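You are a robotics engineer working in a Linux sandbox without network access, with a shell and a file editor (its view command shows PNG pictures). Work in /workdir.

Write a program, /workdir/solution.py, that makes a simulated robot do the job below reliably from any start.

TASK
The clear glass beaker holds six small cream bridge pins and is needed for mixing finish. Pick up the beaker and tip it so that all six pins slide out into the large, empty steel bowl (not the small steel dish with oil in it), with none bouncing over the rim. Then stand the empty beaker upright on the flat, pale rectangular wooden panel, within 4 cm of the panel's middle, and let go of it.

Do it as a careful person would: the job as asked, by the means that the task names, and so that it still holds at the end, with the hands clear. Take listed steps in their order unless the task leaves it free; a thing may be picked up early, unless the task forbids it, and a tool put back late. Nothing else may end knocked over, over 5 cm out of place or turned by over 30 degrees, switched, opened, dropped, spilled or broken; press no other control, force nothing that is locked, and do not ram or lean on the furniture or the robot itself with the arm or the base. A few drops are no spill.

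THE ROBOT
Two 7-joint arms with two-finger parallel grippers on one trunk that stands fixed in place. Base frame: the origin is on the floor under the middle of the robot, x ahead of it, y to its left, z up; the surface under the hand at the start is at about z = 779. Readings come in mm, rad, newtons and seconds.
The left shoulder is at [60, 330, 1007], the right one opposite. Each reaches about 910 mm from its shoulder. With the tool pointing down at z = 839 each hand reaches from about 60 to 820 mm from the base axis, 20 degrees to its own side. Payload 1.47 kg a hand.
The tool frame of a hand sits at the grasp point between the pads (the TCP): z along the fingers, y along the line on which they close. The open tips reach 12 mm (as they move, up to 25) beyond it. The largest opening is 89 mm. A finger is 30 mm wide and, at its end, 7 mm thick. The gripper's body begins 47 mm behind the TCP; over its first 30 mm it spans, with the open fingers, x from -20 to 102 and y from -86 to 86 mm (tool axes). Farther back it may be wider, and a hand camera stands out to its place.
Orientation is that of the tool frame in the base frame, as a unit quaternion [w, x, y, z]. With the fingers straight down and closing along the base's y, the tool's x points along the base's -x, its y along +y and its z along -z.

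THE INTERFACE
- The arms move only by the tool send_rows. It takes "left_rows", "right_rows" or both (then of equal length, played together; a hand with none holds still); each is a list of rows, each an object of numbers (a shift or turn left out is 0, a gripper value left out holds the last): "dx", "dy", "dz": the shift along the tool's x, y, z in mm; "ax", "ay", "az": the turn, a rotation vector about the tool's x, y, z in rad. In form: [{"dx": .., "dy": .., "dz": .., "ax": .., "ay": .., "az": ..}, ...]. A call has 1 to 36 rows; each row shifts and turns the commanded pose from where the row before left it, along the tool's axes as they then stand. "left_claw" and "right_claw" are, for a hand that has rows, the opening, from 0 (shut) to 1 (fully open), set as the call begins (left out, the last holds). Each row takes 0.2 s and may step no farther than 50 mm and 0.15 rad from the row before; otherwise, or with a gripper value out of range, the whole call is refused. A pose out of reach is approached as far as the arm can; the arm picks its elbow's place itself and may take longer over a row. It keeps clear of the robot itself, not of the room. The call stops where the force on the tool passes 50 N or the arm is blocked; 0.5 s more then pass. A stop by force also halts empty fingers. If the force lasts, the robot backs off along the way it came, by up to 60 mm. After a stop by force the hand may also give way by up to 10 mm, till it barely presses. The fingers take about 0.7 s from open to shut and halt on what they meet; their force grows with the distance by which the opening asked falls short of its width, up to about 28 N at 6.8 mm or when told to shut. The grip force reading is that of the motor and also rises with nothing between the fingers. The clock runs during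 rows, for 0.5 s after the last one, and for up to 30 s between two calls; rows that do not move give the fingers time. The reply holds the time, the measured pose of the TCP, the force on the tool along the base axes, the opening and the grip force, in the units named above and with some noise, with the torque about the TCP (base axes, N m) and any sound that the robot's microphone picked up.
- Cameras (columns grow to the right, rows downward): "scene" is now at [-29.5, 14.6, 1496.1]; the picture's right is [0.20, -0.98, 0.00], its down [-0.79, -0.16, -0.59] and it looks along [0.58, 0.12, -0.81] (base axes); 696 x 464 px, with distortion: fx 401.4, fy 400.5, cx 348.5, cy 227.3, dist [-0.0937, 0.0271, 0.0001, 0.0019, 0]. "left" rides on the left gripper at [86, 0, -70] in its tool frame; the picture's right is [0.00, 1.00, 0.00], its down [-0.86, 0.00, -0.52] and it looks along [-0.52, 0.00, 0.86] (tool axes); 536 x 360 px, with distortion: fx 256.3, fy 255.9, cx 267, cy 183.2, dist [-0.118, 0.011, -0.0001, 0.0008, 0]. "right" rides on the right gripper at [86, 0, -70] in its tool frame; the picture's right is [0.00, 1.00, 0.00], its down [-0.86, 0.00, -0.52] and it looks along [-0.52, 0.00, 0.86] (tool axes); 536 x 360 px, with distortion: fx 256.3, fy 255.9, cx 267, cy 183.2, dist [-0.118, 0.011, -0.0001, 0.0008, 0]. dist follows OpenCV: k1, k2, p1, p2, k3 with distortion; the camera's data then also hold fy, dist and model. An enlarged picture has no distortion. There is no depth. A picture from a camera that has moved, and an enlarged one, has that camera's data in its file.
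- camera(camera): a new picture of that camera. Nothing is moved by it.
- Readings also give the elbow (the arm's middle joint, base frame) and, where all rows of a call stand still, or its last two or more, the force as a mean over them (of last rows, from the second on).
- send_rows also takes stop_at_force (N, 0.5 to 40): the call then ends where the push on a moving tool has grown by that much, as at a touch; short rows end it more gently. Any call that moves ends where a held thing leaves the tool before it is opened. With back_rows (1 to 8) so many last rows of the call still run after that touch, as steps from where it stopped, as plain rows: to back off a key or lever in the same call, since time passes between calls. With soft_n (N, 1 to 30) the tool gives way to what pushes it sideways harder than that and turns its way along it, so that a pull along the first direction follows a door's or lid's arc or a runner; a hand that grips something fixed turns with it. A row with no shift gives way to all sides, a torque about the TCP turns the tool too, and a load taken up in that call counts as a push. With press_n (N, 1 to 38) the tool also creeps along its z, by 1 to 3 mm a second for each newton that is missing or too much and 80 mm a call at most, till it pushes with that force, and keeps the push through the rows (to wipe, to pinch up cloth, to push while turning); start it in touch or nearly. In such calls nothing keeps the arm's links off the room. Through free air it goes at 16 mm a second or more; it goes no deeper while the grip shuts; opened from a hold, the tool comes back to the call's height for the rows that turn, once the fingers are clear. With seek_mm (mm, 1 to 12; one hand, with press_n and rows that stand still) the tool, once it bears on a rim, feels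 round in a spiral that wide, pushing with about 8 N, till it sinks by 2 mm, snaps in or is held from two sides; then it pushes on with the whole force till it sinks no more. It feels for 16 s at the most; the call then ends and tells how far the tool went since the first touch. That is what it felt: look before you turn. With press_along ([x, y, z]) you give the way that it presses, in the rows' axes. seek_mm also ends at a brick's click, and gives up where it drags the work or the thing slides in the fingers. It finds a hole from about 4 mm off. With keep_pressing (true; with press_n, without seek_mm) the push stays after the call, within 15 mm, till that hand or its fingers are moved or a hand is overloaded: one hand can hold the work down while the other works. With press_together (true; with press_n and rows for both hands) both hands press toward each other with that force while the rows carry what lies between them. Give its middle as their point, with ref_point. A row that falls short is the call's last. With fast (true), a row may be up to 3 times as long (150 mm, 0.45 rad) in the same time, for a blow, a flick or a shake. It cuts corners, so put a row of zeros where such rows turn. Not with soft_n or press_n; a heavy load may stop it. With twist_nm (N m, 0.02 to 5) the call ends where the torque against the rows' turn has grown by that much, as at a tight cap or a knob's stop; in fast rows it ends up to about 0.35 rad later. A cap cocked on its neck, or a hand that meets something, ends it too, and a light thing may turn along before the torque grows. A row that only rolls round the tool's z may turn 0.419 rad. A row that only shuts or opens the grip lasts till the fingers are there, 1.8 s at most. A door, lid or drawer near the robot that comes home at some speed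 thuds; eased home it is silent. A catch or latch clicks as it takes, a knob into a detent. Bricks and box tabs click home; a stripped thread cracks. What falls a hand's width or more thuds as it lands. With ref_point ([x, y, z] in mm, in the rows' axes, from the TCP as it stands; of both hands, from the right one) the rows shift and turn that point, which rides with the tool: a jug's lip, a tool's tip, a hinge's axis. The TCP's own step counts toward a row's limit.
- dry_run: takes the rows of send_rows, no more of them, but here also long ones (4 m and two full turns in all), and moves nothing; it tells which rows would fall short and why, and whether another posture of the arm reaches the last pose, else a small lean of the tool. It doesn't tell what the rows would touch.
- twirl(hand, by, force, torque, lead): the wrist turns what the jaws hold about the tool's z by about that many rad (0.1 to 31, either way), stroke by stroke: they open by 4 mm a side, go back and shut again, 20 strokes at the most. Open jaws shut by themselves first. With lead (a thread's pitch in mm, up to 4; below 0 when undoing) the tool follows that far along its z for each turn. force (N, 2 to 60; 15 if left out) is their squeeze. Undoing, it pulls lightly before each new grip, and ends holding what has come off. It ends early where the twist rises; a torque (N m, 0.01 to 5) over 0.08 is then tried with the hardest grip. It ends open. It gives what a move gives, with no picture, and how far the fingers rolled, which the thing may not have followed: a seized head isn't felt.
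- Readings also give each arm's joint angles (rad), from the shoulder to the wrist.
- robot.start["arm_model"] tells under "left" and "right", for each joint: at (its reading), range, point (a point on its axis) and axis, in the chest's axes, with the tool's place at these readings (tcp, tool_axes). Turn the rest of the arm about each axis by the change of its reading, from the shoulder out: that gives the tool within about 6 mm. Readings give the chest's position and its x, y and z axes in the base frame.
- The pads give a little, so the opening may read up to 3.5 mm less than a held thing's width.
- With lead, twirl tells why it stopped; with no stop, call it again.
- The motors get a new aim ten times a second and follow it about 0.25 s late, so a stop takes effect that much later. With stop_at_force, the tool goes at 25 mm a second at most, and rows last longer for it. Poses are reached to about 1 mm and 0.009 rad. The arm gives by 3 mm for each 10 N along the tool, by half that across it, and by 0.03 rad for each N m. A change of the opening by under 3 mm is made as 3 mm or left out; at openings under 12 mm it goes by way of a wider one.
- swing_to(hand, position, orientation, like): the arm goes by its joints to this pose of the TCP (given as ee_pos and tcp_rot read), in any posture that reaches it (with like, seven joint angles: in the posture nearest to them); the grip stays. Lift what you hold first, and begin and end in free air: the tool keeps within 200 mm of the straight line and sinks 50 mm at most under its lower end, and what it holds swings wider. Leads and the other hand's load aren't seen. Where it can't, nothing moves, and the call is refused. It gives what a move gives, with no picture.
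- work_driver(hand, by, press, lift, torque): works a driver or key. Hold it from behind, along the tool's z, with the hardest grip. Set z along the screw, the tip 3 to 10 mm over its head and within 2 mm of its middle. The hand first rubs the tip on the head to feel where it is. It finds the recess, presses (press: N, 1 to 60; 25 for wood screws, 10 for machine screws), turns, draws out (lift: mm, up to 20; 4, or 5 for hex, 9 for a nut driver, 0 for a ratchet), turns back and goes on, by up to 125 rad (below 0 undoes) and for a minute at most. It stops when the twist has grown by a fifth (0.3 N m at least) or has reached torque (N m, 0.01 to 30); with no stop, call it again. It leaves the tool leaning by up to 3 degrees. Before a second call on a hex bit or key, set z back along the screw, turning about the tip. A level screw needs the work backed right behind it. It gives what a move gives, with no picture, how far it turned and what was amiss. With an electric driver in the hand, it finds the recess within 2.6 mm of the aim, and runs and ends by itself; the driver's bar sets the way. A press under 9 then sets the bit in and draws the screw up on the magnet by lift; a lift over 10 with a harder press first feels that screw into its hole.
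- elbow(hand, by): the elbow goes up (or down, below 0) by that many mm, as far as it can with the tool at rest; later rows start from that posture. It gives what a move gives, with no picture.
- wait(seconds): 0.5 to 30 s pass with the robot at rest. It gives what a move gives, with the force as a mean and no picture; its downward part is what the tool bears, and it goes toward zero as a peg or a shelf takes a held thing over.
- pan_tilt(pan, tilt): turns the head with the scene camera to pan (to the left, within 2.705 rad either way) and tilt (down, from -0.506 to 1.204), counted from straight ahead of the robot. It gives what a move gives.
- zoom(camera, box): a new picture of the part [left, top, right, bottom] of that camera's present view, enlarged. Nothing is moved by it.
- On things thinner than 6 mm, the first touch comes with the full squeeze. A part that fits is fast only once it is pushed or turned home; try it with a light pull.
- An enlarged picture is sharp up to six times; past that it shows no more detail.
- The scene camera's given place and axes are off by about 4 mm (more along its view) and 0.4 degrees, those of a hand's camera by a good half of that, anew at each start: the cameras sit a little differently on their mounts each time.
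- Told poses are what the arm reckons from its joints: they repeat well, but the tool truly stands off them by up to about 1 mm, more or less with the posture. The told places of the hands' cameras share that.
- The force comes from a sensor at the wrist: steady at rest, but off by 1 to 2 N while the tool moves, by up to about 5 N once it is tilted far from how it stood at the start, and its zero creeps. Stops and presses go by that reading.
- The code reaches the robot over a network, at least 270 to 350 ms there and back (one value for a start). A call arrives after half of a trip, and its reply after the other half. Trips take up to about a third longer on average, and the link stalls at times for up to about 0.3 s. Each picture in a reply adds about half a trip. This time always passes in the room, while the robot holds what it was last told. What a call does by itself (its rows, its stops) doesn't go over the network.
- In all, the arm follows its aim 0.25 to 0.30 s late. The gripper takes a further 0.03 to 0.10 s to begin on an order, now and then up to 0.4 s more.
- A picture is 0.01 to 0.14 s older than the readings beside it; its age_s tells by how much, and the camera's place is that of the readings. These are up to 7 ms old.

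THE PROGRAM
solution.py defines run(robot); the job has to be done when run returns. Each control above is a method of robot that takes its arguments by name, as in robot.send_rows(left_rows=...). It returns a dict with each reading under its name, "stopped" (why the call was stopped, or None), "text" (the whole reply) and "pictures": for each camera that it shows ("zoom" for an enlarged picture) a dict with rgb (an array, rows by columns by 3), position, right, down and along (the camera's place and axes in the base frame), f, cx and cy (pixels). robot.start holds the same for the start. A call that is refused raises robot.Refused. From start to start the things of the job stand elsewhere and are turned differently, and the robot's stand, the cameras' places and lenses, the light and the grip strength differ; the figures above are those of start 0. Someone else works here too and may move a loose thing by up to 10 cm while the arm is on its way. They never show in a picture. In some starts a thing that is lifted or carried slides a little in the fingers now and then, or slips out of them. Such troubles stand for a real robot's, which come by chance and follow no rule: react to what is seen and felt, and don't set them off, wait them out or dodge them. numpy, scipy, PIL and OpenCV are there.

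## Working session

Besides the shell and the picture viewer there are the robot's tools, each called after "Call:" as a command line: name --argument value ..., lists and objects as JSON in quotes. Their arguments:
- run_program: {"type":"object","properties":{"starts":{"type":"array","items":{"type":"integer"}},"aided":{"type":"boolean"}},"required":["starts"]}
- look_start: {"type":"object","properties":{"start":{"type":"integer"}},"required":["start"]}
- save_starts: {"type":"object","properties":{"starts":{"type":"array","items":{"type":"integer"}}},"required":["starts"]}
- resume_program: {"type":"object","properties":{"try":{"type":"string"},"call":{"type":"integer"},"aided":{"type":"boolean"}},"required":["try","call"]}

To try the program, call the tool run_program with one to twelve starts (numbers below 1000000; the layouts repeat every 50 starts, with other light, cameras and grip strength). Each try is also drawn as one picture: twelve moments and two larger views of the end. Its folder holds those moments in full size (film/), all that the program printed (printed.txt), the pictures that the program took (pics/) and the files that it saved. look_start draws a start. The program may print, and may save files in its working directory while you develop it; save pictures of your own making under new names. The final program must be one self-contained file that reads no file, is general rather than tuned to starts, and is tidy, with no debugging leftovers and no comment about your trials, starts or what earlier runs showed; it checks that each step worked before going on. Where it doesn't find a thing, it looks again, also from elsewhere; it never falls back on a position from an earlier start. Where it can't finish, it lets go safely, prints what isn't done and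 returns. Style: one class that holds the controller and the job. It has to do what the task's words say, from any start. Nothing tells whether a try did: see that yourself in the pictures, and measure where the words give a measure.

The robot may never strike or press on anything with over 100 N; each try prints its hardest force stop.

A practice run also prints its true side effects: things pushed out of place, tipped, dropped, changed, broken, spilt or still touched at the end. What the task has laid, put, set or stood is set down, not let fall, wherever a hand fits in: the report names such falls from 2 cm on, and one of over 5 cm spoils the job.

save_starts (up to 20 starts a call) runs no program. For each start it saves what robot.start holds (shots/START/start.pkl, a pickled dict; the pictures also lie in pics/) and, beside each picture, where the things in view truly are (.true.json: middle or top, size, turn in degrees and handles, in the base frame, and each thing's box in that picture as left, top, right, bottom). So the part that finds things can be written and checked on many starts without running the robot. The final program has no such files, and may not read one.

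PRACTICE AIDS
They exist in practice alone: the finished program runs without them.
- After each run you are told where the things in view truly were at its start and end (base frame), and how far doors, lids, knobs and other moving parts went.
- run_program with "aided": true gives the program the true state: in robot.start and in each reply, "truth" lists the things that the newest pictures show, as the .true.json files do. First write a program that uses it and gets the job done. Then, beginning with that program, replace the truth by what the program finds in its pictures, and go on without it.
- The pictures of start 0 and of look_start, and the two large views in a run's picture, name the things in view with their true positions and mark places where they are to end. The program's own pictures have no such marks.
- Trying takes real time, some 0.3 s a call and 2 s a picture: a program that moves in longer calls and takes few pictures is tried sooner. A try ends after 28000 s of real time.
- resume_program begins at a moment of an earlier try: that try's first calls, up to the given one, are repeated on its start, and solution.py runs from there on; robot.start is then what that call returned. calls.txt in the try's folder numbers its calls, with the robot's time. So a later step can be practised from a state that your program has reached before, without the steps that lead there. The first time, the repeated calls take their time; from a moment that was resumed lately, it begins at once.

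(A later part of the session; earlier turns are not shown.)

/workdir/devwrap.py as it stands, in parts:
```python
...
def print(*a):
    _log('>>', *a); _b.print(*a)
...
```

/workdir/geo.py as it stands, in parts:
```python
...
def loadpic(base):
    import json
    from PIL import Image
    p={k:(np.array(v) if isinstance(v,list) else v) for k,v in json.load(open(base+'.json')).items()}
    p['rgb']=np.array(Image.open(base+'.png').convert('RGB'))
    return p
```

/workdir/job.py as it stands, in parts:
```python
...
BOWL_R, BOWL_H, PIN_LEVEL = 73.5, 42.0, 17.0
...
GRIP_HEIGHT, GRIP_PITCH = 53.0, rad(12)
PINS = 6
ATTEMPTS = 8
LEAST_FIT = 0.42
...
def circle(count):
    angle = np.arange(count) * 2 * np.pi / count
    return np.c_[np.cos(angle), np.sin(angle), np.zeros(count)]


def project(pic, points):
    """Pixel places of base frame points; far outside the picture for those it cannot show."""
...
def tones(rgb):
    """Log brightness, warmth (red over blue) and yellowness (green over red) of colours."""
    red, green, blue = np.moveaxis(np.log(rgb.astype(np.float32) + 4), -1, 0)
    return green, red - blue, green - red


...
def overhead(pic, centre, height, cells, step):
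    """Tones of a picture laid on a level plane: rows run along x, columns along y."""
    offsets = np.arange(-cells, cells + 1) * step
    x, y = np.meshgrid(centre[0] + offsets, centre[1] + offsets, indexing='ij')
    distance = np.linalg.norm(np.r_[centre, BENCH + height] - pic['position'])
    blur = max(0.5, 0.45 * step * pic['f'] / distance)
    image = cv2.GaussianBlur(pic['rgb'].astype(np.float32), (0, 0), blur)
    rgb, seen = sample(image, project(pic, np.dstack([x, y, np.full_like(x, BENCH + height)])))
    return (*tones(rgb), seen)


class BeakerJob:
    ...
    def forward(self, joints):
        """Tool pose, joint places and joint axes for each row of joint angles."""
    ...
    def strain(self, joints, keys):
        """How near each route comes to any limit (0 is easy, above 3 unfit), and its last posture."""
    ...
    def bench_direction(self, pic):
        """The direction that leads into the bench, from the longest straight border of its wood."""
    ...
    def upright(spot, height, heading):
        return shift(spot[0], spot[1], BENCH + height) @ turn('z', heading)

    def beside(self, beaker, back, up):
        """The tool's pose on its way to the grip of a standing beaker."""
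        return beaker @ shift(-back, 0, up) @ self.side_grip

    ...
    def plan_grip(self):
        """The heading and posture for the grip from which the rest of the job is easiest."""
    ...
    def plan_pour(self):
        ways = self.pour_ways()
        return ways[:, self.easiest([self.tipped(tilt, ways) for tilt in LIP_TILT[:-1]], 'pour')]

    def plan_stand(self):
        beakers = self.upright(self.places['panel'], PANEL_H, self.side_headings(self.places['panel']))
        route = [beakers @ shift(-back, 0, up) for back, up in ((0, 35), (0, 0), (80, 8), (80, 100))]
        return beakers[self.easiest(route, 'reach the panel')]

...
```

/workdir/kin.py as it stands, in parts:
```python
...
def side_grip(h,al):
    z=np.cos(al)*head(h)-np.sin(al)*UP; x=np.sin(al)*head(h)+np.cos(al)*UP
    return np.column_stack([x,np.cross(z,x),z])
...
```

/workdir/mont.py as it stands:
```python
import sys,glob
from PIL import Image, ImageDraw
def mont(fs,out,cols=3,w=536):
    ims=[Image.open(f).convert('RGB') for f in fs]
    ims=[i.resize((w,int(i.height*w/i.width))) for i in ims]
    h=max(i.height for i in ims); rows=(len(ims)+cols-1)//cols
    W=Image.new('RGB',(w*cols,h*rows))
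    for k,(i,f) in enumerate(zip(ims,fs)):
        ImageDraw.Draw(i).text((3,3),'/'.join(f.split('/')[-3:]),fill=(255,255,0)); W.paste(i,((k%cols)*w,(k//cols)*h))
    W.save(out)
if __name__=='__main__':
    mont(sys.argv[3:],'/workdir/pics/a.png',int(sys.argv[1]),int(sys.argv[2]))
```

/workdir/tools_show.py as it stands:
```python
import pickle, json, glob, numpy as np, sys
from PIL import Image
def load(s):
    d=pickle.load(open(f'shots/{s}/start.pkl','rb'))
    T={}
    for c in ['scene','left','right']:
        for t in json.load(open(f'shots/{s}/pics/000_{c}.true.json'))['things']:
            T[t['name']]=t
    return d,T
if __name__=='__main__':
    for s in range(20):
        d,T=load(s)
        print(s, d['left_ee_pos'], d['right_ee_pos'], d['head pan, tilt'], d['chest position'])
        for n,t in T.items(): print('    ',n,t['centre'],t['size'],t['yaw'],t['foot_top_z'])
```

```bash
cd /workdir && cat > reach.py <<'E'
from tools_show import load
from job import *
from multiprocessing import Pool
import sys
np.set_printoptions(precision=1,suppress=True,linewidth=220)
class R: 
    Refused=KeyError
def one(s):
    d,T=load(s); r=R(); r.start=d
    j=BeakerJob(r)
    P={'beaker':np.array(T['mixing beaker']['centre'][:2]),'bowl':np.array(T['steel parts dish']['centre'][:2]),'panel':np.array(T['spruce panel']['centre'][:2])}
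    j.places=dict(P); j.front=j.bench_direction(d['pictures']['scene'])
    def setq(q):
        tool=j.forward(q[None])[0][0]
        j.state=dict(j.state); j.state[j.hand+'_joint angles']=q; j.state[j.hand+'_ee_pos']=tool[:3,3]
        j.state[j.hand+'_tcp_rot']=np.roll(Rotation.from_matrix(tool[:3,:3]).as_quat(),1)
    def grip():
        h,q=j.plan_grip(); b=j.upright(j.places['beaker'],0,h)
        q=j.strain(q[None],[j.beside(b,80,190),j.beside(b,80,8),j.beside(b,0,0),j.beside(b,0,45)])[1][0]; setq(q); j.grip=j.side_grip.copy()
    out='%2d front %4.0f panel %s bowl %s '%(s,np.degrees(j.front),P['panel'],P['bowl'])
    grip()
    for thing,plan in (('panel',j.plan_stand),('bowl',j.plan_pour)):
        out+=' '+thing+' '
        for a in range(8):
            j.places=dict(P); j.places[thing]=P[thing]+100*np.array([np.cos(j.front+a*np.pi/4),np.sin(j.front+a*np.pi/4)])
            try: plan(); out+='.'
            except RuntimeError: out+='X'
    out+=' beaker '
    for a in range(8):
        j.places=dict(P); j.places['beaker']=P['beaker']+100*np.array([np.cos(j.front+a*np.pi/4),np.sin(j.front+a*np.pi/4)])
        try: grip(); j.plan_pour(); j.plan_stand(); out+='.'
        except RuntimeError: out+='X'
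    return out
if __name__=='__main__':
    with Pool(2) as P:
        for o in P.imap(one,range(40)): print(o,flush=True)
E
time OMP_NUM_THREADS=1 python3 reach.py
```

```text
 0 front   -0 panel [417. 321.] bowl [ 611. -263.]  panel ........ bowl ........ beaker ........
 1 front   -0 panel [416. 203.] bowl [ 673. -296.]  panel ........ bowl ........ beaker ........
 2 front    1 panel [472. 202.] bowl [ 724. -239.]  panel ........ bowl ........ beaker ........
 3 front   -0 panel [428. 307.] bowl [ 576. -269.]  panel ........ bowl ........ beaker ........
 4 front   -0 panel [437. 299.] bowl [ 646. -227.]  panel ........ bowl ........ beaker ........
 5 front   -0 panel [463. 230.] bowl [ 614. -234.]  panel ........ bowl ........ beaker ........
 6 front   -0 panel [438. 348.] bowl [ 655. -188.]  panel ........ bowl ........ beaker ........
 7 front   -0 panel [472. 156.] bowl [ 714. -343.]  panel ........ bowl ........ beaker ........
 8 front  -45 panel [611. -65.] bowl [ 370. -665.]  panel ........ bowl ........ beaker ........
 9 front   -0 panel [498. 362.] bowl [ 774. -260.]  panel .XX..... bowl ........ beaker ........
10 front   -0 panel [465. 288.] bowl [ 705. -347.]  panel ........ bowl ........ beaker ........
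11 front   -0 panel [396. 289.] bowl [ 610. -258.]  panel ........ bowl ........ beaker ........
12 front   -0 panel [455. 169.] bowl [ 632. -306.]  panel ........ bowl ........ beaker ........
13 front   -0 panel [463. 167.] bowl [ 685. -290.]  panel ........ bowl ........ beaker ........
14 front   -0 panel [534. 171.] bowl [ 732. -255.]  panel ........ bowl ........ beaker ........
15 front    1 panel [511. 209.] bowl [ 702. -240.]  panel ........ bowl ........ beaker ........
16 front    1 panel [429. 196.] bowl [ 674. -275.]  panel ........ bowl ........ beaker ........
17 front   -0 panel [458. 394.] bowl [ 676. -225.]  panel .XX..... bowl ........ beaker ........
18 front   -0 panel [491. 144.] bowl [ 654. -285.]  panel ........ bowl ........ beaker ........
19 front   -0 panel [445. 356.] bowl [ 753. -224.]  panel ........ bowl ........ beaker ........
20 front   -0 panel [480. 220.] bowl [ 759. -294.]  panel ........ bowl ........ beaker ........
21 front   -0 panel [282. 261.] bowl [ 656. -282.]  panel ........ bowl ........ beaker ........
22 front  -45 panel [ 518. -236.] bowl [ 364. -745.]  panel ........ bowl ........ beaker ........
23 front   -0 panel [510. 188.] bowl [ 611. -231.]  panel ........ bowl ........ beaker ........
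24 front    1 panel [491. 365.] bowl [ 724. -280.]  panel .XX..... bowl ........ beaker ........
25 front   -0 panel [427. 341.] bowl [ 706. -335.]  panel ........ bowl ........ beaker ........
26 front   -0 panel [441. 281.] bowl [ 603. -251.]  panel ........ bowl ........ beaker ........
27 front   -0 panel [449. 327.] bowl [ 633. -314.]  panel ........ bowl ........ beaker ........
28 front   -0 panel [482. 370.] bowl [ 683. -234.]  panel .XX..... bowl ........ beaker ........
29 front    1 panel [511. 236.] bowl [ 769. -234.]  panel ........ bowl ........ beaker ........
30 front   -0 panel [504. 251.] bowl [ 669. -305.]  panel ........ bowl ........ beaker ........
31 front   -0 panel [497. 231.] bowl [ 801. -233.]  panel ........ bowl ........ beaker ........
32 front   -0 panel [434. 380.] bowl [ 731. -216.]  panel .X...... bowl ........ beaker ........
33 front   -0 panel [526. 348.] bowl [ 713. -211.]  panel .XX..... bowl ........ beaker ........
34 front   -0 panel [437. 397.] bowl [ 599. -211.]  panel .XX..... bowl ........ beaker ........
35 front   -0 panel [462. 161.] bowl [ 631. -287.]  panel ........ bowl ........ beaker ........
36 front  -45 panel [ 616. -112.] bowl [ 427. -764.]  panel ........ bowl ........ beaker ........
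37 front   -0 panel [377. 307.] bowl [ 683. -310.]  panel ........ bowl ........ beaker ........
38 front   -0 panel [308. 181.] bowl [ 691. -300.]  panel ........ bowl ........ beaker ........
39 front   -0 panel [459. 435.] bowl [ 677. -257.]  panel XXXX.... bowl ........ beaker ........
real	1m11.857s
user	2m21.161s
sys	0m0.364s
```

```bash
cd /workdir && for r in runs/00[89]*; do echo -n "${r:5} rim: "; grep -o "rim #[0-9]* [0-9.]*" $r/log.txt | awk '{printf "%s ",substr($3,3)}'; echo -n " | bowl: "; grep -o "match #[0-9]* bowl reach 130 [0-9.]*" $r/log.txt | awk '{printf "%s ",substr($6,2)}';  echo -n " | beaker: "; grep -o "match #[0-9]* beaker reach 130 [0-9.]*" $r/log.txt | awk '{printf "%s ",substr($6,2)}'; echo -n " | panel: "; grep -o "match #[0-9]* panel reach 130 [0-9.]*" $r/log.txt | awk '{printf "%s ",$6}'; echo; done
```

```text
008_start11 rim: 67 61 65 59 60 58 61 53 54 59 57 59 58 58 60  | bowl: .97 .83 .80 .83  | beaker: .61 .69  | panel: 1.00 1.00 0.83 0.98 
008_start12 rim: 73 64 69 61 65 61 61 58 47 59 62 62 59 60 62  | bowl: .00 .89 .77 .79  | beaker: .74 .65  | panel: 1.00 1.00 0.94 0.97 
008_start5 rim: 61 63 65 61 64 60 67 55 49 59 60 62 67 68 65  | bowl: .97 .90 .80 .92  | beaker: .75 .60  | panel: 1.00 1.00 0.84 0.97 
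008_start6 rim: 69 62 68 59 57 59 60 57 51 59 61 61 57 60 66  | bowl: .00 .92 .83 .88  | beaker: .76 .66  | panel: 1.00 1.00 0.79 0.58 0.99 
008_start7 rim: 68 66 69 61 58 55 52 48 49 57 54 60 60 63 63  | bowl: .77 .97 .71 .85  | beaker: .65 .63  | panel: 1.00 0.99 0.92 0.92 
008_start9 rim: 75 66 66 61 62 65 58 58 59 61 64 65 64 68 72  | bowl: .41 .00 .00 .70 .94  | beaker: .58 .70  | panel: 1.00 1.00 0.78 0.61 0.97 
009_start13 rim: 65 70 70 68 69 65 60 50 51 67 62 67 67 65 64  | bowl: .90 .83 .81 .83  | beaker: .69 .47  | panel: 1.00 1.00 0.97 1.00 
009_start14 rim: 69 73 76 72 74 73 69 61 56 70 72 74 74 72 71  | bowl: .78 .87 .83 .82  | beaker: .64 .66  | panel: 1.00 1.00 0.83 1.00 
009_start15 rim: 69 74 79 72 70 63 62 57 58 71 67 70 67 67 71  | bowl: .79 .90 .75 .84  | beaker: .77 .71  | panel: 1.00 1.00 0.85 0.97 
009_start16 rim: 67 67 73 66 67 64 58 61 49 64 61 65 63 62 65  | bowl: .92 .81 .82 .81  | beaker: .69 .78  | panel: 1.00 1.00 0.88 0.98 
009_start17 rim: 76 71 75 67 72 69 66 63 59 70 65 71 65 72 75  | bowl: .85 .75 .76 .75  | beaker: .75 .81  | panel: 1.00 1.00 0.74 0.56 0.97 
009_start18 rim: 72 71 76 71 74 74 68 63 57 73 71 74 73 73 74  | bowl: .99 .88 .79 .81  | beaker: .70 .76  | panel: 1.00 1.00 0.91 0.99 
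009_start19 rim: 79 76 79 80 81 77 74 63 64 82 76 85 86 86 75  | bowl: .97 .88 .80 .82  | beaker: .69 .66  | panel: 1.00 1.00 0.71 0.58 0.99 
009_start20 rim: 71 69 75 66 67 63 55 59 53 70 57 64 65 66 67  | bowl: .45 .92 .93 .66 .93  | beaker: .60 .54  | panel: 1.00 1.00 0.88 1.00 
009_start22 rim: 71 68 69 65 64 54 59 61 62 69 63 69 70 69 69 65  | bowl: .21 .76 .55 .65 .58  | beaker: .64 .56  | panel: 1.00 1.00 1.00 0.99 0.98 
009_start23 rim: 67 64 65 69 70 68 65 66 55 75 68 69 69 72 71  | bowl: .00 .83 .81 .84  | beaker: .66 .71  | panel: 1.00 1.00 0.83 0.94 
009_start27 rim: 76 73 77 67 71 67 65 60 51 67 68 67 68 66 67  | bowl: .99 .77 .76 .81  | beaker: .62 .77  | panel: 1.00 1.00 0.95 1.00 
009_start31 rim: 69 75 79 69 73 65 64 64 63 70 75 77 68 76 76 76 76 66 67 67 71 63 71 69 62 60 64 74 61 72 71 74 68  | bowl: .39 .74 .52 .63 .71 .48 .74 .47 .47  | beaker: .68 .51 .65 .59 .57 .55  | panel: 1.00 1.00 1.00 1.00 0.82 0.98 
```

```bash
cd /workdir && tail -40 runs/009_start31/calls.txt | cut -c1-110 | head -24; ls runs/009_start31/pics/*.png | tail -32 | tr '\n' ' '; ls runs/009_start22/pics/*.png | tr '\n' ' '
```

```text
80 124.9 s send_rows
81 125.2 s camera
82 127.7 s send_rows
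83 128.1 s camera
84 130.6 s send_rows
85 132.0 s send_rows
86 132.4 s camera
87 135.7 s send_rows
88 136.1 s camera
89 142.6 s send_rows
90 142.9 s camera
91 144.8 s camera
92 145.3 s zoom
93 149.8 s send_rows
94 150.1 s camera
95 152.1 s camera
96 155.5 s send_rows
97 155.9 s camera
98 162.9 s send_rows
99 163.2 s camera
100 170.6 s send_rows
101 170.9 s camera
102 172.8 s camera
103 173.4 s zoom
runs/009_start31/pics/067_right.png runs/009_start31/pics/068_right.png runs/009_start31/pics/071_right.png runs/009_start31/pics/073_right.png runs/009_start31/pics/083_zoom.png runs/009_start31/pics/084_zoom.png runs/009_start31/pics/085_zoom.png runs/009_start31/pics/088_scene.png runs/009_start31/pics/091_right.png runs/009_start31/pics/092_right.png runs/009_start31/pics/095_right.png runs/009_start31/pics/097_right.png runs/009_start31/pics/099_right.png runs/009_start31/pics/103_right.png runs/009_start31/pics/106_right.png runs/009_start31/pics/108_right.png runs/009_start31/pics/110_right.png runs/009_start31/pics/111_zoom.png runs/009_start31/pics/113_right.png runs/009_start31/pics/114_right.png runs/009_start31/pics/117_right.png runs/009_start31/pics/120_right.png runs/009_start31/pics/122_right.png runs/009_start31/pics/123_right.png runs/009_start31/pics/125_zoom.png runs/009_start31/pics/127_right.png runs/009_start31/pics/128_zoom.png runs/009_start31/pics/131_right.png runs/009_start31/pics/132_zoom.png runs/009_start31/pics/134_right.png runs/009_start31/pics/140_right.png runs/009_start31/pics/143_zoom.png runs/009_start22/pics/000_left.png runs/009_start22/pics/000_right.png runs/009_start22/pics/000_scene.png runs/009_start22/pics/001_zoom.png runs/009_start22/pics/002_zoom.png runs/009_start22/pics/003_zoom.png runs/009_start22/pics/006_zoom.png runs/009_start22/pics/007_zoom.png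 runs/009_start22/pics/008_zoom.png runs/009_start22/pics/009_zoom.png runs/009_start22/pics/011_scene.png runs/009_start22/pics/015_right.png runs/009_start22/pics/016_right.png runs/009_start22/pics/019_right.png runs/009_start22/pics/021_right.png runs/009_start22/pics/024_right.png runs/009_start22/pics/027_right.png runs/009_start22/pics/030_right.png runs/009_start22/pics/033_right.png runs/009_start22/pics/034_right.png runs/009_start22/pics/037_right.png runs/009_start22/pics/038_right.png runs/009_start22/pics/041_right.png runs/009_start22/pics/044_right.png runs/009_start22/pics/047_right.png runs/009_start22/pics/048_right.png runs/009_start22/pics/049_zoom.png runs/009_start22/pics/052_right.png runs/009_start22/pics/053_zoom.png runs/009_start22/pics/055_right.png runs/009_start22/pics/057_zoom.png runs/009_start22/pics/059_right.png runs/009_start22/pics/060_zoom.png runs/009_start22/pics/063_right.png runs/009_start22/pics/070_right.png runs/009_start22/pics/073_zoom.png 
```

```bash
cd /workdir && python3 mont.py 3 536 runs/009_start31/pics/{110,114,117}_right.png runs/009_start22/pics/{034,038,041}_right.png
```

```text
(no output)
```

View /workdir/pics/a.png

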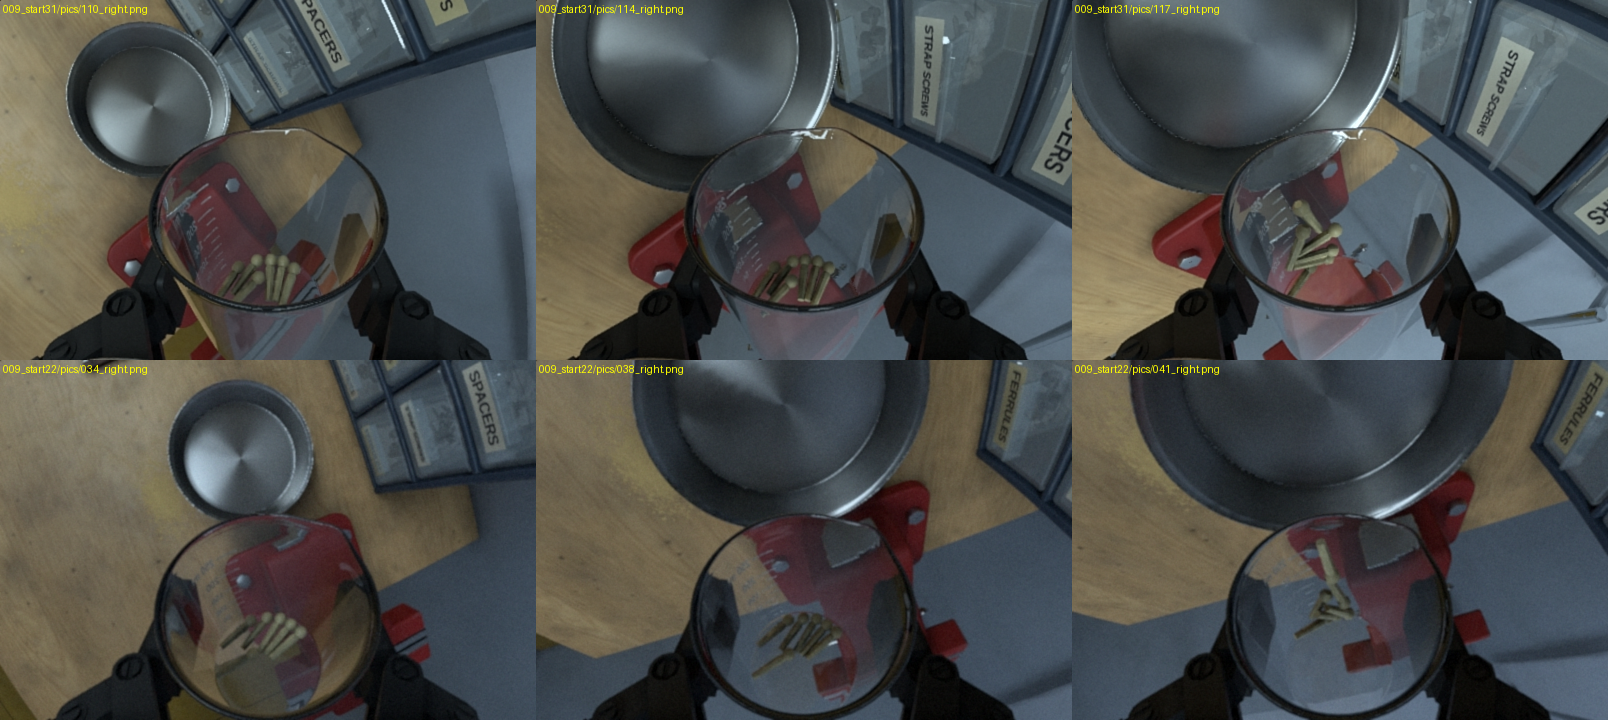

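```bash
cd /workdir && cat > bowltune.py <<'E'
from tools_show import load
from geo import loadpic
from job import *
import glob,re,json,pickle
from multiprocessing import Pool
np.set_printoptions(precision=2,suppress=True,linewidth=220)
def prep():
    C=[]
    def add(kind,name,p,b,reach,centre):
        step=2.5; cells,pad=int(reach/step),int(86/step)+2
        if ((project(p,np.r_[b,821]+circle(24)*73)>0)&(project(p,np.r_[b,821]+circle(24)*73)<p['rgb'].shape[1::-1])).all(1).mean()<0.55 and kind!='whole': return
        C.append((kind,name,[np.float16(x) if x.dtype!=bool else x for x in overhead(p,centre,42,cells+pad,step)],cells,pad,(b-centre)/step+cells))
    for s in range(40):
        d,T=load(s); b=np.array(T['steel parts dish']['centre'][:2])
        for c,p in d['pictures'].items(): add('whole','%d%s'%(s,c),p,b,700,np.array([500.,-50]))
    for r in sorted(glob.glob('runs/00[789]*')):
        s=int(r.split('start')[1]); b=np.array(load(s)[1]['steel parts dish']['centre'][:2])
        for f in sorted(glob.glob(r+'/pics/*.png'))[3:]:
            m=json.load(open(f[:-4]+'.json')); dist=np.linalg.norm(np.array(m['position'])-np.r_[b,821])
            if 'zoom' in f: add('zoomhand' if dist<330 else 'zoom',f[5:-4],loadpic(f[:-4]),b,130,b)
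            elif 'right' in f and dist<330 and m['along'][2]<-0.5: add('hand',f[5:-4],loadpic(f[:-4]),b,130,b)
    pickle.dump(C,open('/tmp/bowl.pkl','wb'))
def score(c,k):
    light,warm,yellow=[np.float32(x) for x in c[2][:3]]; seen=c[2][3]; cells,pad=c[3:5]; step=2.5
    def at(image,o):
        i,j=np.round(o[:2]/step).astype(int)+pad; return image[i:i+2*cells+1,j:j+2*cells+1]
    grey=np.clip((k.get('w',0.38)-warm)/0.2,0,1)*(light>k.get('l',3.2))
    grey2=np.clip((k.get('w',0.38)-warm)/0.2,0,1)*(light>k.get('l2',3.2))
    total,count=np.zeros((2,2*cells+1,2*cells+1),np.float32)
    for n in circle(48):
        p=n*BOWL_R; i,o=p-5*n,p+5*n
        shown=at(seen,i)&at(seen,o)
        border=np.minimum(np.abs(at(light,i)-at(light,o))*k.get('g',1),k.get('b',0.4))
        total+=np.minimum(at(grey,i),at(grey2,0.6*p))*np.maximum(1-at(grey,o),border)*shown; count+=shown
    sc=total/np.maximum(count,36)
    d=np.hypot(*(np.indices(sc.shape)-c[5][:,None,None]))*step
    return sc[d<18].max(),sc[d>35].max()
def ev(k):
    C=pickle.load(open('/tmp/bowl.pkl','rb')); R=np.array([score(c,k) for c in C]); kinds=np.array([c[0] for c in C]); out=str(k)
    for kind in ('whole','zoom','zoomhand','hand'):
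        r=R[kinds==kind]
        if kind=='whole': r=np.c_[r[:,0].reshape(-1,3).max(1),r[:,1].reshape(-1,3).max(1)]
        out+='\n   %-8s n%d true pct(0,5,20,50) %s false pct(50,90,100) %s'%(kind,len(r),np.percentile(r[:,0],[0,5,20,50]),np.percentile(r[:,1],[50,90,100]))
    return out
if __name__=='__main__':
    import os
    if not os.path.exists('/tmp/bowl.pkl'): prep()
    with Pool(2) as P:
        for o in P.imap(ev,[{},dict(l=2.4),dict(l=2.4,l2=3.5),dict(l=2.8,l2=3.5),dict(l=0,l2=3.5),dict(l=2.4,l2=3.5,b=0.7)]): print(o,flush=True)
E
time OMP_NUM_THREADS=1 python3 bowltune.py
```

```text
{}
   whole    n40 true pct(0,5,20,50) [0.31 0.68 0.88 0.96] false pct(50,90,100) [0.47 0.55 0.65]
   zoom     n83 true pct(0,5,20,50) [0.02 0.22 0.45 0.79] false pct(50,90,100) [0.25 0.36 0.47]
   zoomhand n25 true pct(0,5,20,50) [0.49 0.6  0.74 0.81] false pct(50,90,100) [0.29 0.3  0.35]
   hand     n160 true pct(0,5,20,50) [0.46 0.55 0.75 0.81] false pct(50,90,100) [0.25 0.3  0.41]
{'l': 2.4}
   whole    n40 true pct(0,5,20,50) [0.31 0.68 0.88 0.96] false pct(50,90,100) [0.47 0.55 0.65]
   zoom     n83 true pct(0,5,20,50) [0.02 0.22 0.44 0.8 ] false pct(50,90,100) [0.23 0.35 0.45]
   zoomhand n25 true pct(0,5,20,50) [0.49 0.6  0.74 0.81] false pct(50,90,100) [0.29 0.3  0.35]
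   hand     n160 true pct(0,5,20,50) [0.46 0.55 0.75 0.81] false pct(50,90,100) [0.25 0.3  0.41]
{'l': 2.4, 'l2': 3.5}
   whole    n40 true pct(0,5,20,50) [0.31 0.68 0.87 0.96] false pct(50,90,100) [0.47 0.55 0.65]
   zoom     n83 true pct(0,5,20,50) [0.02 0.22 0.44 0.79] false pct(50,90,100) [0.23 0.35 0.45]
   zoomhand n25 true pct(0,5,20,50) [0.49 0.6  0.74 0.81] false pct(50,90,100) [0.29 0.3  0.35]
   hand     n160 true pct(0,5,20,50) [0.46 0.55 0.75 0.81] false pct(50,90,100) [0.25 0.3  0.41]
{'l': 2.8, 'l2': 3.5}
   whole    n40 true pct(0,5,20,50) [0.31 0.68 0.87 0.96] false pct(50,90,100) [0.47 0.55 0.65]
   zoom     n83 true pct(0,5,20,50) [0.02 0.22 0.45 0.79] false pct(50,90,100) [0.23 0.34 0.46]
   zoomhand n25 true pct(0,5,20,50) [0.49 0.6  0.74 0.81] false pct(50,90,100) [0.29 0.3  0.35]
   hand     n160 true pct(0,5,20,50) [0.46 0.55 0.75 0.81] false pct(50,90,100) [0.25 0.3  0.41]
{'l': 0, 'l2': 3.5}
   whole    n40 true pct(0,5,20,50) [0.31 0.68 0.87 0.96] false pct(50,90,100) [0.47 0.55 0.65]
   zoom     n83 true pct(0,5,20,50) [0.02 0.22 0.44 0.79] false pct(50,90,100) [0.23 0.35 0.45]
   zoomhand n25 true pct(0,5,20,50) [0.49 0.6  0.74 0.81] false pct(50,90,100) [0.29 0.3  0.35]
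   hand     n160 true pct(0,5,20,50) [0.46 0.55 0.75 0.81] false pct(50,90,100) [0.25 0.3  0.41]
{'l': 2.4, 'l2': 3.5, 'b': 0.7}
   whole    n40 true pct(0,5,20,50) [0.31 0.69 0.88 0.96] false pct(50,90,100) [0.47 0.55 0.65]
   zoom     n83 true pct(0,5,20,50) [0.02 0.24 0.46 0.81] false pct(50,90,100) [0.26 0.37 0.5 ]
   zoomhand n25 true pct(0,5,20,50) [0.58 0.69 0.78 0.82] false pct(50,90,100) [0.33 0.35 0.42]
   hand     n160 true pct(0,5,20,50) [0.51 0.61 0.77 0.81] false pct(50,90,100) [0.27 0.33 0.46]
real	0m34.261s
user	0m50.101s
sys	0m5.942s
```

```bash
cd /workdir && cat > bowlshow.py <<'E'
from bowltune import *
from PIL import Image
C=pickle.load(open('/tmp/bowl.pkl','rb'))
R=[(score(c,{}),c) for c in C if c[0] in('hand','zoomhand')]
R.sort(key=lambda r:r[0][0])
seen=set(); rows=[]
for (t,f),c in R:
    run=c[1].split('/')[0]
    if (run,round(t,1)) in seen: continue
    seen.add((run,round(t,1))); print(c[1],t,f)
    light,warm=np.float32(c[2][0]),np.float32(c[2][1]); m=c[3]+c[4]
    sl=np.s_[m-42:m+43,m-42:m+43]
    a=np.clip((light[sl]-2.5)/3,0,1); b=np.clip((warm[sl]+0.3)/1.0,0,1); g=np.clip((0.38-warm[sl])/0.2,0,1)
    rows.append(np.vstack([a,b,g]))
    if len(rows)==6: break
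im=np.hstack(rows); Image.fromarray((im*255).astype(np.uint8)).resize((im.shape[1]*3,im.shape[0]*3),0).save('pics/b.png')
R=[(score(c,{}),c[1]) for c in C if c[0]=='whole']
for i in range(0,120,3):
    t=[r[0][0] for r in R[i:i+3]]; f=[r[0][1] for r in R[i:i+3]]
    if max(t)<0.75 or max(f)>0.55: print(R[i][1],np.array(t),np.array(f))
E
python3 bowlshow.py
```

```text
009_start31/pics/113_right 0.4645101 0.30736217
007_start21/pics/033_right 0.51535475 0.2673278
009_start22/pics/033_right 0.55423397 0.41426682
007_start21/pics/031_right 0.5723705 0.32958567
007_start4/pics/040_right 0.6477417 0.26724744
009_start20/pics/038_right 0.6556071 0.30763307
2scene [0.74 0.98 0.91] [0.65 0.37 0.39]
10scene [0.68 0.85 0.85] [0.59 0.36 0.37]
18scene [0.94 0.98 0.91] [0.57 0.38 0.34]
21scene [0.73 0.75 0.72] [0.51 0.37 0.36]
22scene [0.02 0.61 0.  ] [0.35 0.37 0.5 ]
31scene [0.29 0.68 0.3 ] [0.49 0.36 0.41]
36scene [0.16 0.31 0.  ] [0.39 0.36 0.44]
38scene [0.69 0.75 0.74] [0.52 0.4  0.42]
```

View /workdir/pics/b.png

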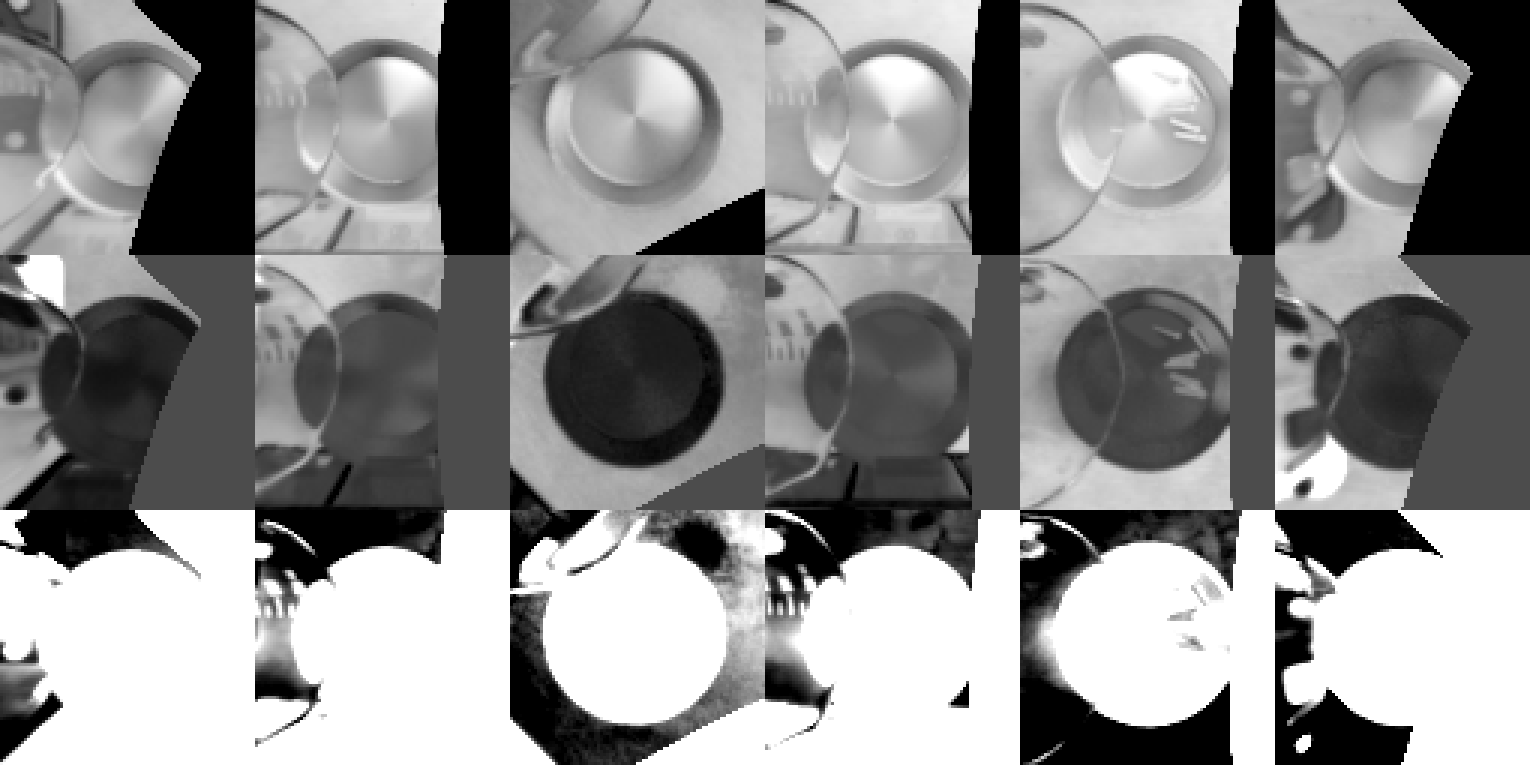

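```bash
cd /workdir && cat > cast.py <<'E'
from tools_show import load
from geo import loadpic
from job import *
import glob
np.set_printoptions(precision=2,suppress=True,linewidth=220)
def wood(p):
    light,warm,yellow=tones(cv2.GaussianBlur(p['rgb'],(0,0),2))
    m=(light>3.8)&(warm>0.1)&(warm<1.1)
    h=np.histogram(warm[m],np.arange(0.1,1.11,0.01))[0].astype(float); h=cv2.GaussianBlur(h[None],(0,0),4)[0]
    w=0.105+0.01*h.argmax(); mm=m&(abs(warm-w)<0.08)
    return w,np.median(light[mm]),mm.mean()
A=[]
for s in range(40):
    d,T=load(s); r=[wood(d['pictures'][c]) for c in ('scene','left','right')]; A.append(r)
    print(s,*['%.2f/%.1f/%2.0f%%'%(a,b,c*100) for a,b,c in r],end='   |  ' if s%3!=2 else '\n')
A=np.array(A); print(); print(A.min(0),A.max(0))
for r in ('009_start22','009_start31','009_start19'):
    print(r,*['%s:%.2f/%.1f'%(f[-13:-4].strip('/s'),*wood(loadpic(f[:-4]))[:2]) for f in sorted(glob.glob('runs/%s/pics/*.png'%r))[:36]])
E
python3 cast.py 2>&1 | grep -v Warn
```

```text
0 0.54/4.8/25% 0.52/4.9/48% 0.48/4.8/41%   |  1 0.56/4.9/17% 0.56/4.8/49% 0.58/5.0/41%   |  2 0.61/4.9/15% 0.55/5.0/43% 0.53/4.9/37%
3 0.55/4.9/19% 0.57/4.9/44% 0.55/5.0/43%   |  4 0.56/4.8/16% 0.46/5.0/42% 0.47/5.0/41%   |  5 0.45/5.0/21% 0.53/5.0/43% 0.54/4.9/41%
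6 0.56/4.9/20% 0.53/4.8/53% 0.56/4.9/38%   |  7 0.64/4.9/17% 0.49/5.0/49% 0.49/5.0/39%   |  8 0.52/4.7/10% 0.45/5.1/32% 0.41/5.0/33%
9 0.62/4.9/13% 0.48/5.0/42% 0.52/5.0/39%   |  10 0.58/4.8/17% 0.58/4.8/48% 0.58/4.9/40%   |  11 0.55/4.9/15% 0.55/5.0/46% 0.52/5.1/41%
12 0.59/4.8/20% 0.59/4.9/48% 0.64/4.8/39%   |  13 0.57/4.9/17% 0.45/5.1/41% 0.48/5.0/33%   |  14 0.49/4.9/14% 0.61/4.8/41% 0.54/4.9/40%
15 0.52/5.0/21% 0.53/5.0/44% 0.46/5.0/40%   |  16 0.52/4.8/20% 0.57/4.8/51% 0.56/4.7/40%   |  17 0.46/4.8/14% 0.45/4.8/50% 0.46/4.9/44%
18 0.60/4.7/24% 0.59/4.8/49% 0.60/4.8/36%   |  19 0.55/5.0/17% 0.58/5.0/45% 0.56/4.9/41%   |  20 0.47/4.8/22% 0.43/4.9/43% 0.42/4.9/39%
21 0.45/5.0/22% 0.51/5.1/50% 0.47/5.0/41%   |  22 0.61/4.7/12% 0.47/4.9/37% 0.26/4.9/28%   |  23 0.10/4.9/10% 0.61/4.9/48% 0.53/5.0/36%
24 0.62/4.9/13% 0.60/4.9/42% 0.60/4.9/40%   |  25 0.52/4.9/17% 0.49/4.9/45% 0.54/5.0/40%   |  26 0.53/4.8/21% 0.58/5.0/50% 0.52/4.8/42%
27 0.68/4.7/20% 0.57/4.8/45% 0.47/4.8/40%   |  28 0.57/4.7/19% 0.58/4.9/41% 0.58/5.1/41%   |  29 0.46/4.9/19% 0.57/5.2/38% 0.53/5.0/37%
30 0.64/4.8/18% 0.60/5.0/44% 0.57/4.9/39%   |  31 0.60/4.9/21% 0.66/4.8/51% 0.38/4.9/44%   |  32 0.53/4.9/14% 0.59/4.8/47% 0.54/4.8/44%
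33 0.55/4.9/15% 0.54/4.9/49% 0.56/5.0/37%   |  34 0.58/4.8/21% 0.52/4.7/45% 0.48/4.9/39%   |  35 0.46/4.8/19% 0.53/4.9/46% 0.47/5.0/43%
36 0.48/4.7/10% 0.43/5.0/38% 0.43/5.1/29%   |  37 0.62/4.8/16% 0.57/5.0/47% 0.54/4.8/40%   |  38 0.62/4.8/19% 0.55/5.0/53% 0.58/4.9/42%
39 0.46/4.8/13% 0.54/5.0/43% 0.45/4.9/44%   |  
[[0.1  4.68 0.1 ]
 [0.43 4.72 0.32]
 [0.26 4.74 0.28]] [[0.68 5.04 0.25]
 [0.66 5.16 0.53]
 [0.64 5.14 0.44]]
009_start22 000_left:0.47/4.9 000_right:0.26/4.9 000_scene:0.61/4.7 001_zoom:0.61/4.8 002_zoom:0.35/4.6 003_zoom:0.59/4.9 006_zoom:0.61/4.9 007_zoom:0.65/4.5 008_zoom:0.34/4.6 009_zoom:0.60/4.9 011_scene:0.60/4.9 015_right:0.28/4.9 016_right:0.28/4.8 019_right:0.27/4.9 021_right:0.28/4.9 024_right:0.28/4.9 027_right:0.28/4.9 030_right:0.28/4.8 033_right:0.34/4.6 034_right:0.34/4.6 037_right:0.35/4.6 038_right:0.35/4.6 041_right:0.35/4.6 044_right:0.30/4.6 047_right:0.34/4.6 048_right:0.34/4.6 049_zoom:0.36/4.6 052_right:0.28/4.9 053_zoom:0.60/4.9 055_right:0.29/4.8 057_zoom:0.49/4.9 059_right:0.29/4.9 060_zoom:0.49/4.9 063_right:0.29/4.9 070_right:0.28/4.9 073_zoom:0.60/4.9
009_start31 000_left:0.66/4.8 000_right:0.38/4.9 000_scene:0.60/4.9 001_zoom:0.68/4.7 002_zoom:0.41/4.9 003_zoom:0.58/5.0 006_zoom:0.60/4.9 007_zoom:0.64/4.9 008_zoom:0.42/4.8 009_zoom:0.59/5.0 011_scene:0.60/4.9 014_right:0.30/5.1 016_right:0.30/5.1 019_right:0.32/5.0 021_right:0.30/5.0 024_right:0.32/5.0 027_right:0.33/5.0 030_right:0.34/5.1 031_right:0.34/5.1 034_right:0.33/5.1 036_right:0.34/5.0 044_zoom:0.60/4.9 045_zoom:0.64/4.6 046_zoom:0.68/4.7 047_zoom:0.59/5.0 049_scene:0.60/4.8 052_right:0.30/5.1 053_right:0.30/5.0 056_right:0.32/5.0 058_right:0.30/5.1 061_right:0.32/5.0 064_right:0.33/5.0 067_right:0.33/5.0 068_right:0.33/5.0 071_right:0.33/5.1 073_right:0.34/5.0
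009_start19 000_left:0.58/5.0 000_right:0.56/4.9 000_scene:0.55/5.0 001_zoom:0.57/4.8 002_zoom:0.61/4.8 003_zoom:0.53/5.1 006_zoom:0.55/5.0 007_zoom:0.57/5.0 008_zoom:0.53/5.1 010_scene:0.55/5.0 013_right:0.51/5.1 015_right:0.51/5.0 018_right:0.51/5.1 020_right:0.52/5.0 023_right:0.52/5.0 026_right:0.52/5.1 029_right:0.53/5.0 032_right:0.47/4.9 033_right:0.47/4.9 036_right:0.57/4.9 037_right:0.57/4.8 040_right:0.57/4.8 043_right:0.56/4.9 046_right:0.47/4.9 047_right:0.47/4.8 048_zoom:0.46/4.9 051_right:0.54/4.9 052_zoom:0.53/5.1 055_right:0.53/5.0 056_zoom:0.57/5.0 057_zoom:0.54/5.0 059_right:0.54/4.9 066_right:0.52/5.0 070_zoom:0.53/5.0
```

```bash
cd /workdir && python3 - <<'E'
s=open('job.py').read()
s=s.replace("""    return (*tones(rgb), seen)
""","""    light, warm, yellow = tones(rgb)
    return light, warm - pic.get('cast', 0), yellow, seen


def colour_cast(pic):
    \"\"\"How much warmer than its usual colour the bench's wood looks to a camera.\"\"\"
    light, warm, _, seen = overhead(pic, np.array([500.0, -100.0]), 0, 50, 6.0)
    bright = warm[seen & (light > 4.4)]
    return float(np.clip(np.percentile(bright, 70) - WOOD_WARMTH, -0.3, 0.3)) if bright.size > 200 else 0.0
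""")
s=s.replace("PINS = 6\n","WOOD_WARMTH = 0.56\nPINS = 6\n")
open('job.py','w').write(s)
E
cat > cast2.py <<'E'
from cast import *
print()
D=[]
for s in range(40):
    d,T=load(s); D.append([colour_cast(d['pictures'][c])+0.56 for c in ('scene','left','right')])
D=np.array(D); print((D-A[:,:,0]).T)
E
python3 cast2.py 2>&1 | tail -8
```

```text
 [0.64 5.14 0.44]]
009_start22 000_left:0.47/4.9 000_right:0.26/4.9 000_scene:0.61/4.7 001_zoom:0.61/4.8 002_zoom:0.35/4.6 003_zoom:0.59/4.9 006_zoom:0.61/4.9 007_zoom:0.65/4.5 008_zoom:0.34/4.6 009_zoom:0.60/4.9 011_scene:0.60/4.9 015_right:0.28/4.9 016_right:0.28/4.8 019_right:0.27/4.9 021_right:0.28/4.9 024_right:0.28/4.9 027_right:0.28/4.9 030_right:0.28/4.8 033_right:0.34/4.6 034_right:0.34/4.6 037_right:0.35/4.6 038_right:0.35/4.6 041_right:0.35/4.6 044_right:0.30/4.6 047_right:0.34/4.6 048_right:0.34/4.6 049_zoom:0.36/4.6 052_right:0.28/4.9 053_zoom:0.60/4.9 055_right:0.29/4.8 057_zoom:0.49/4.9 059_right:0.29/4.9 060_zoom:0.49/4.9 063_right:0.29/4.9 070_right:0.28/4.9 073_zoom:0.60/4.9
009_start31 000_left:0.66/4.8 000_right:0.38/4.9 000_scene:0.60/4.9 001_zoom:0.68/4.7 002_zoom:0.41/4.9 003_zoom:0.58/5.0 006_zoom:0.60/4.9 007_zoom:0.64/4.9 008_zoom:0.42/4.8 009_zoom:0.59/5.0 011_scene:0.60/4.9 014_right:0.30/5.1 016_right:0.30/5.1 019_right:0.32/5.0 021_right:0.30/5.0 024_right:0.32/5.0 027_right:0.33/5.0 030_right:0.34/5.1 031_right:0.34/5.1 034_right:0.33/5.1 036_right:0.34/5.0 044_zoom:0.60/4.9 045_zoom:0.64/4.6 046_zoom:0.68/4.7 047_zoom:0.59/5.0 049_scene:0.60/4.8 052_right:0.30/5.1 053_right:0.30/5.0 056_right:0.32/5.0 058_right:0.30/5.1 061_right:0.32/5.0 064_right:0.33/5.0 067_right:0.33/5.0 068_right:0.33/5.0 071_right:0.33/5.1 073_right:0.34/5.0
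009_start19 000_left:0.58/5.0 000_right:0.56/4.9 000_scene:0.55/5.0 001_zoom:0.57/4.8 002_zoom:0.61/4.8 003_zoom:0.53/5.1 006_zoom:0.55/5.0 007_zoom:0.57/5.0 008_zoom:0.53/5.1 010_scene:0.55/5.0 013_right:0.51/5.1 015_right:0.51/5.0 018_right:0.51/5.1 020_right:0.52/5.0 023_right:0.52/5.0 026_right:0.52/5.1 029_right:0.53/5.0 032_right:0.47/4.9 033_right:0.47/4.9 036_right:0.57/4.9 037_right:0.57/4.8 040_right:0.57/4.8 043_right:0.56/4.9 046_right:0.47/4.9 047_right:0.47/4.8 048_zoom:0.46/4.9 051_right:0.54/4.9 052_zoom:0.53/5.1 055_right:0.53/5.0 056_zoom:0.57/5.0 057_zoom:0.54/5.0 059_right:0.54/4.9 066_right:0.52/5.0 070_zoom:0.53/5.0

[[0.03 0.02 0.02 0.02 0.02 0.02 0.02 0.02 0.01 0.02 0.02 0.02 0.02 0.02 0.02 0.02 0.03 0.02 0.02 0.02 0.01 0.02 0.   0.58 0.02 0.02 0.02 0.02 0.02 0.02 0.02 0.02 0.02 0.02 0.03 0.02 0.01 0.02 0.02 0.01]
 [0.03 0.03 0.04 0.03 0.03 0.05 0.04 0.04 0.02 0.03 0.03 0.04 0.03 0.04 0.03 0.04 0.03 0.03 0.03 0.04 0.04 0.05 0.02 0.04 0.03 0.04 0.03 0.03 0.03 0.05 0.04 0.04 0.03 0.04 0.05 0.04 0.03 0.04 0.04 0.04]
 [0.03 0.03 0.03 0.03 0.03 0.04 0.03 0.03 0.16 0.03 0.03 0.04 0.02 0.03 0.03 0.04 0.03 0.03 0.03 0.03 0.03 0.03 0.04 0.03 0.03 0.04 0.03 0.03 0.03 0.03 0.02 0.03 0.04 0.03 0.03 0.03 0.07 0.02 0.02 0.03]]
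```

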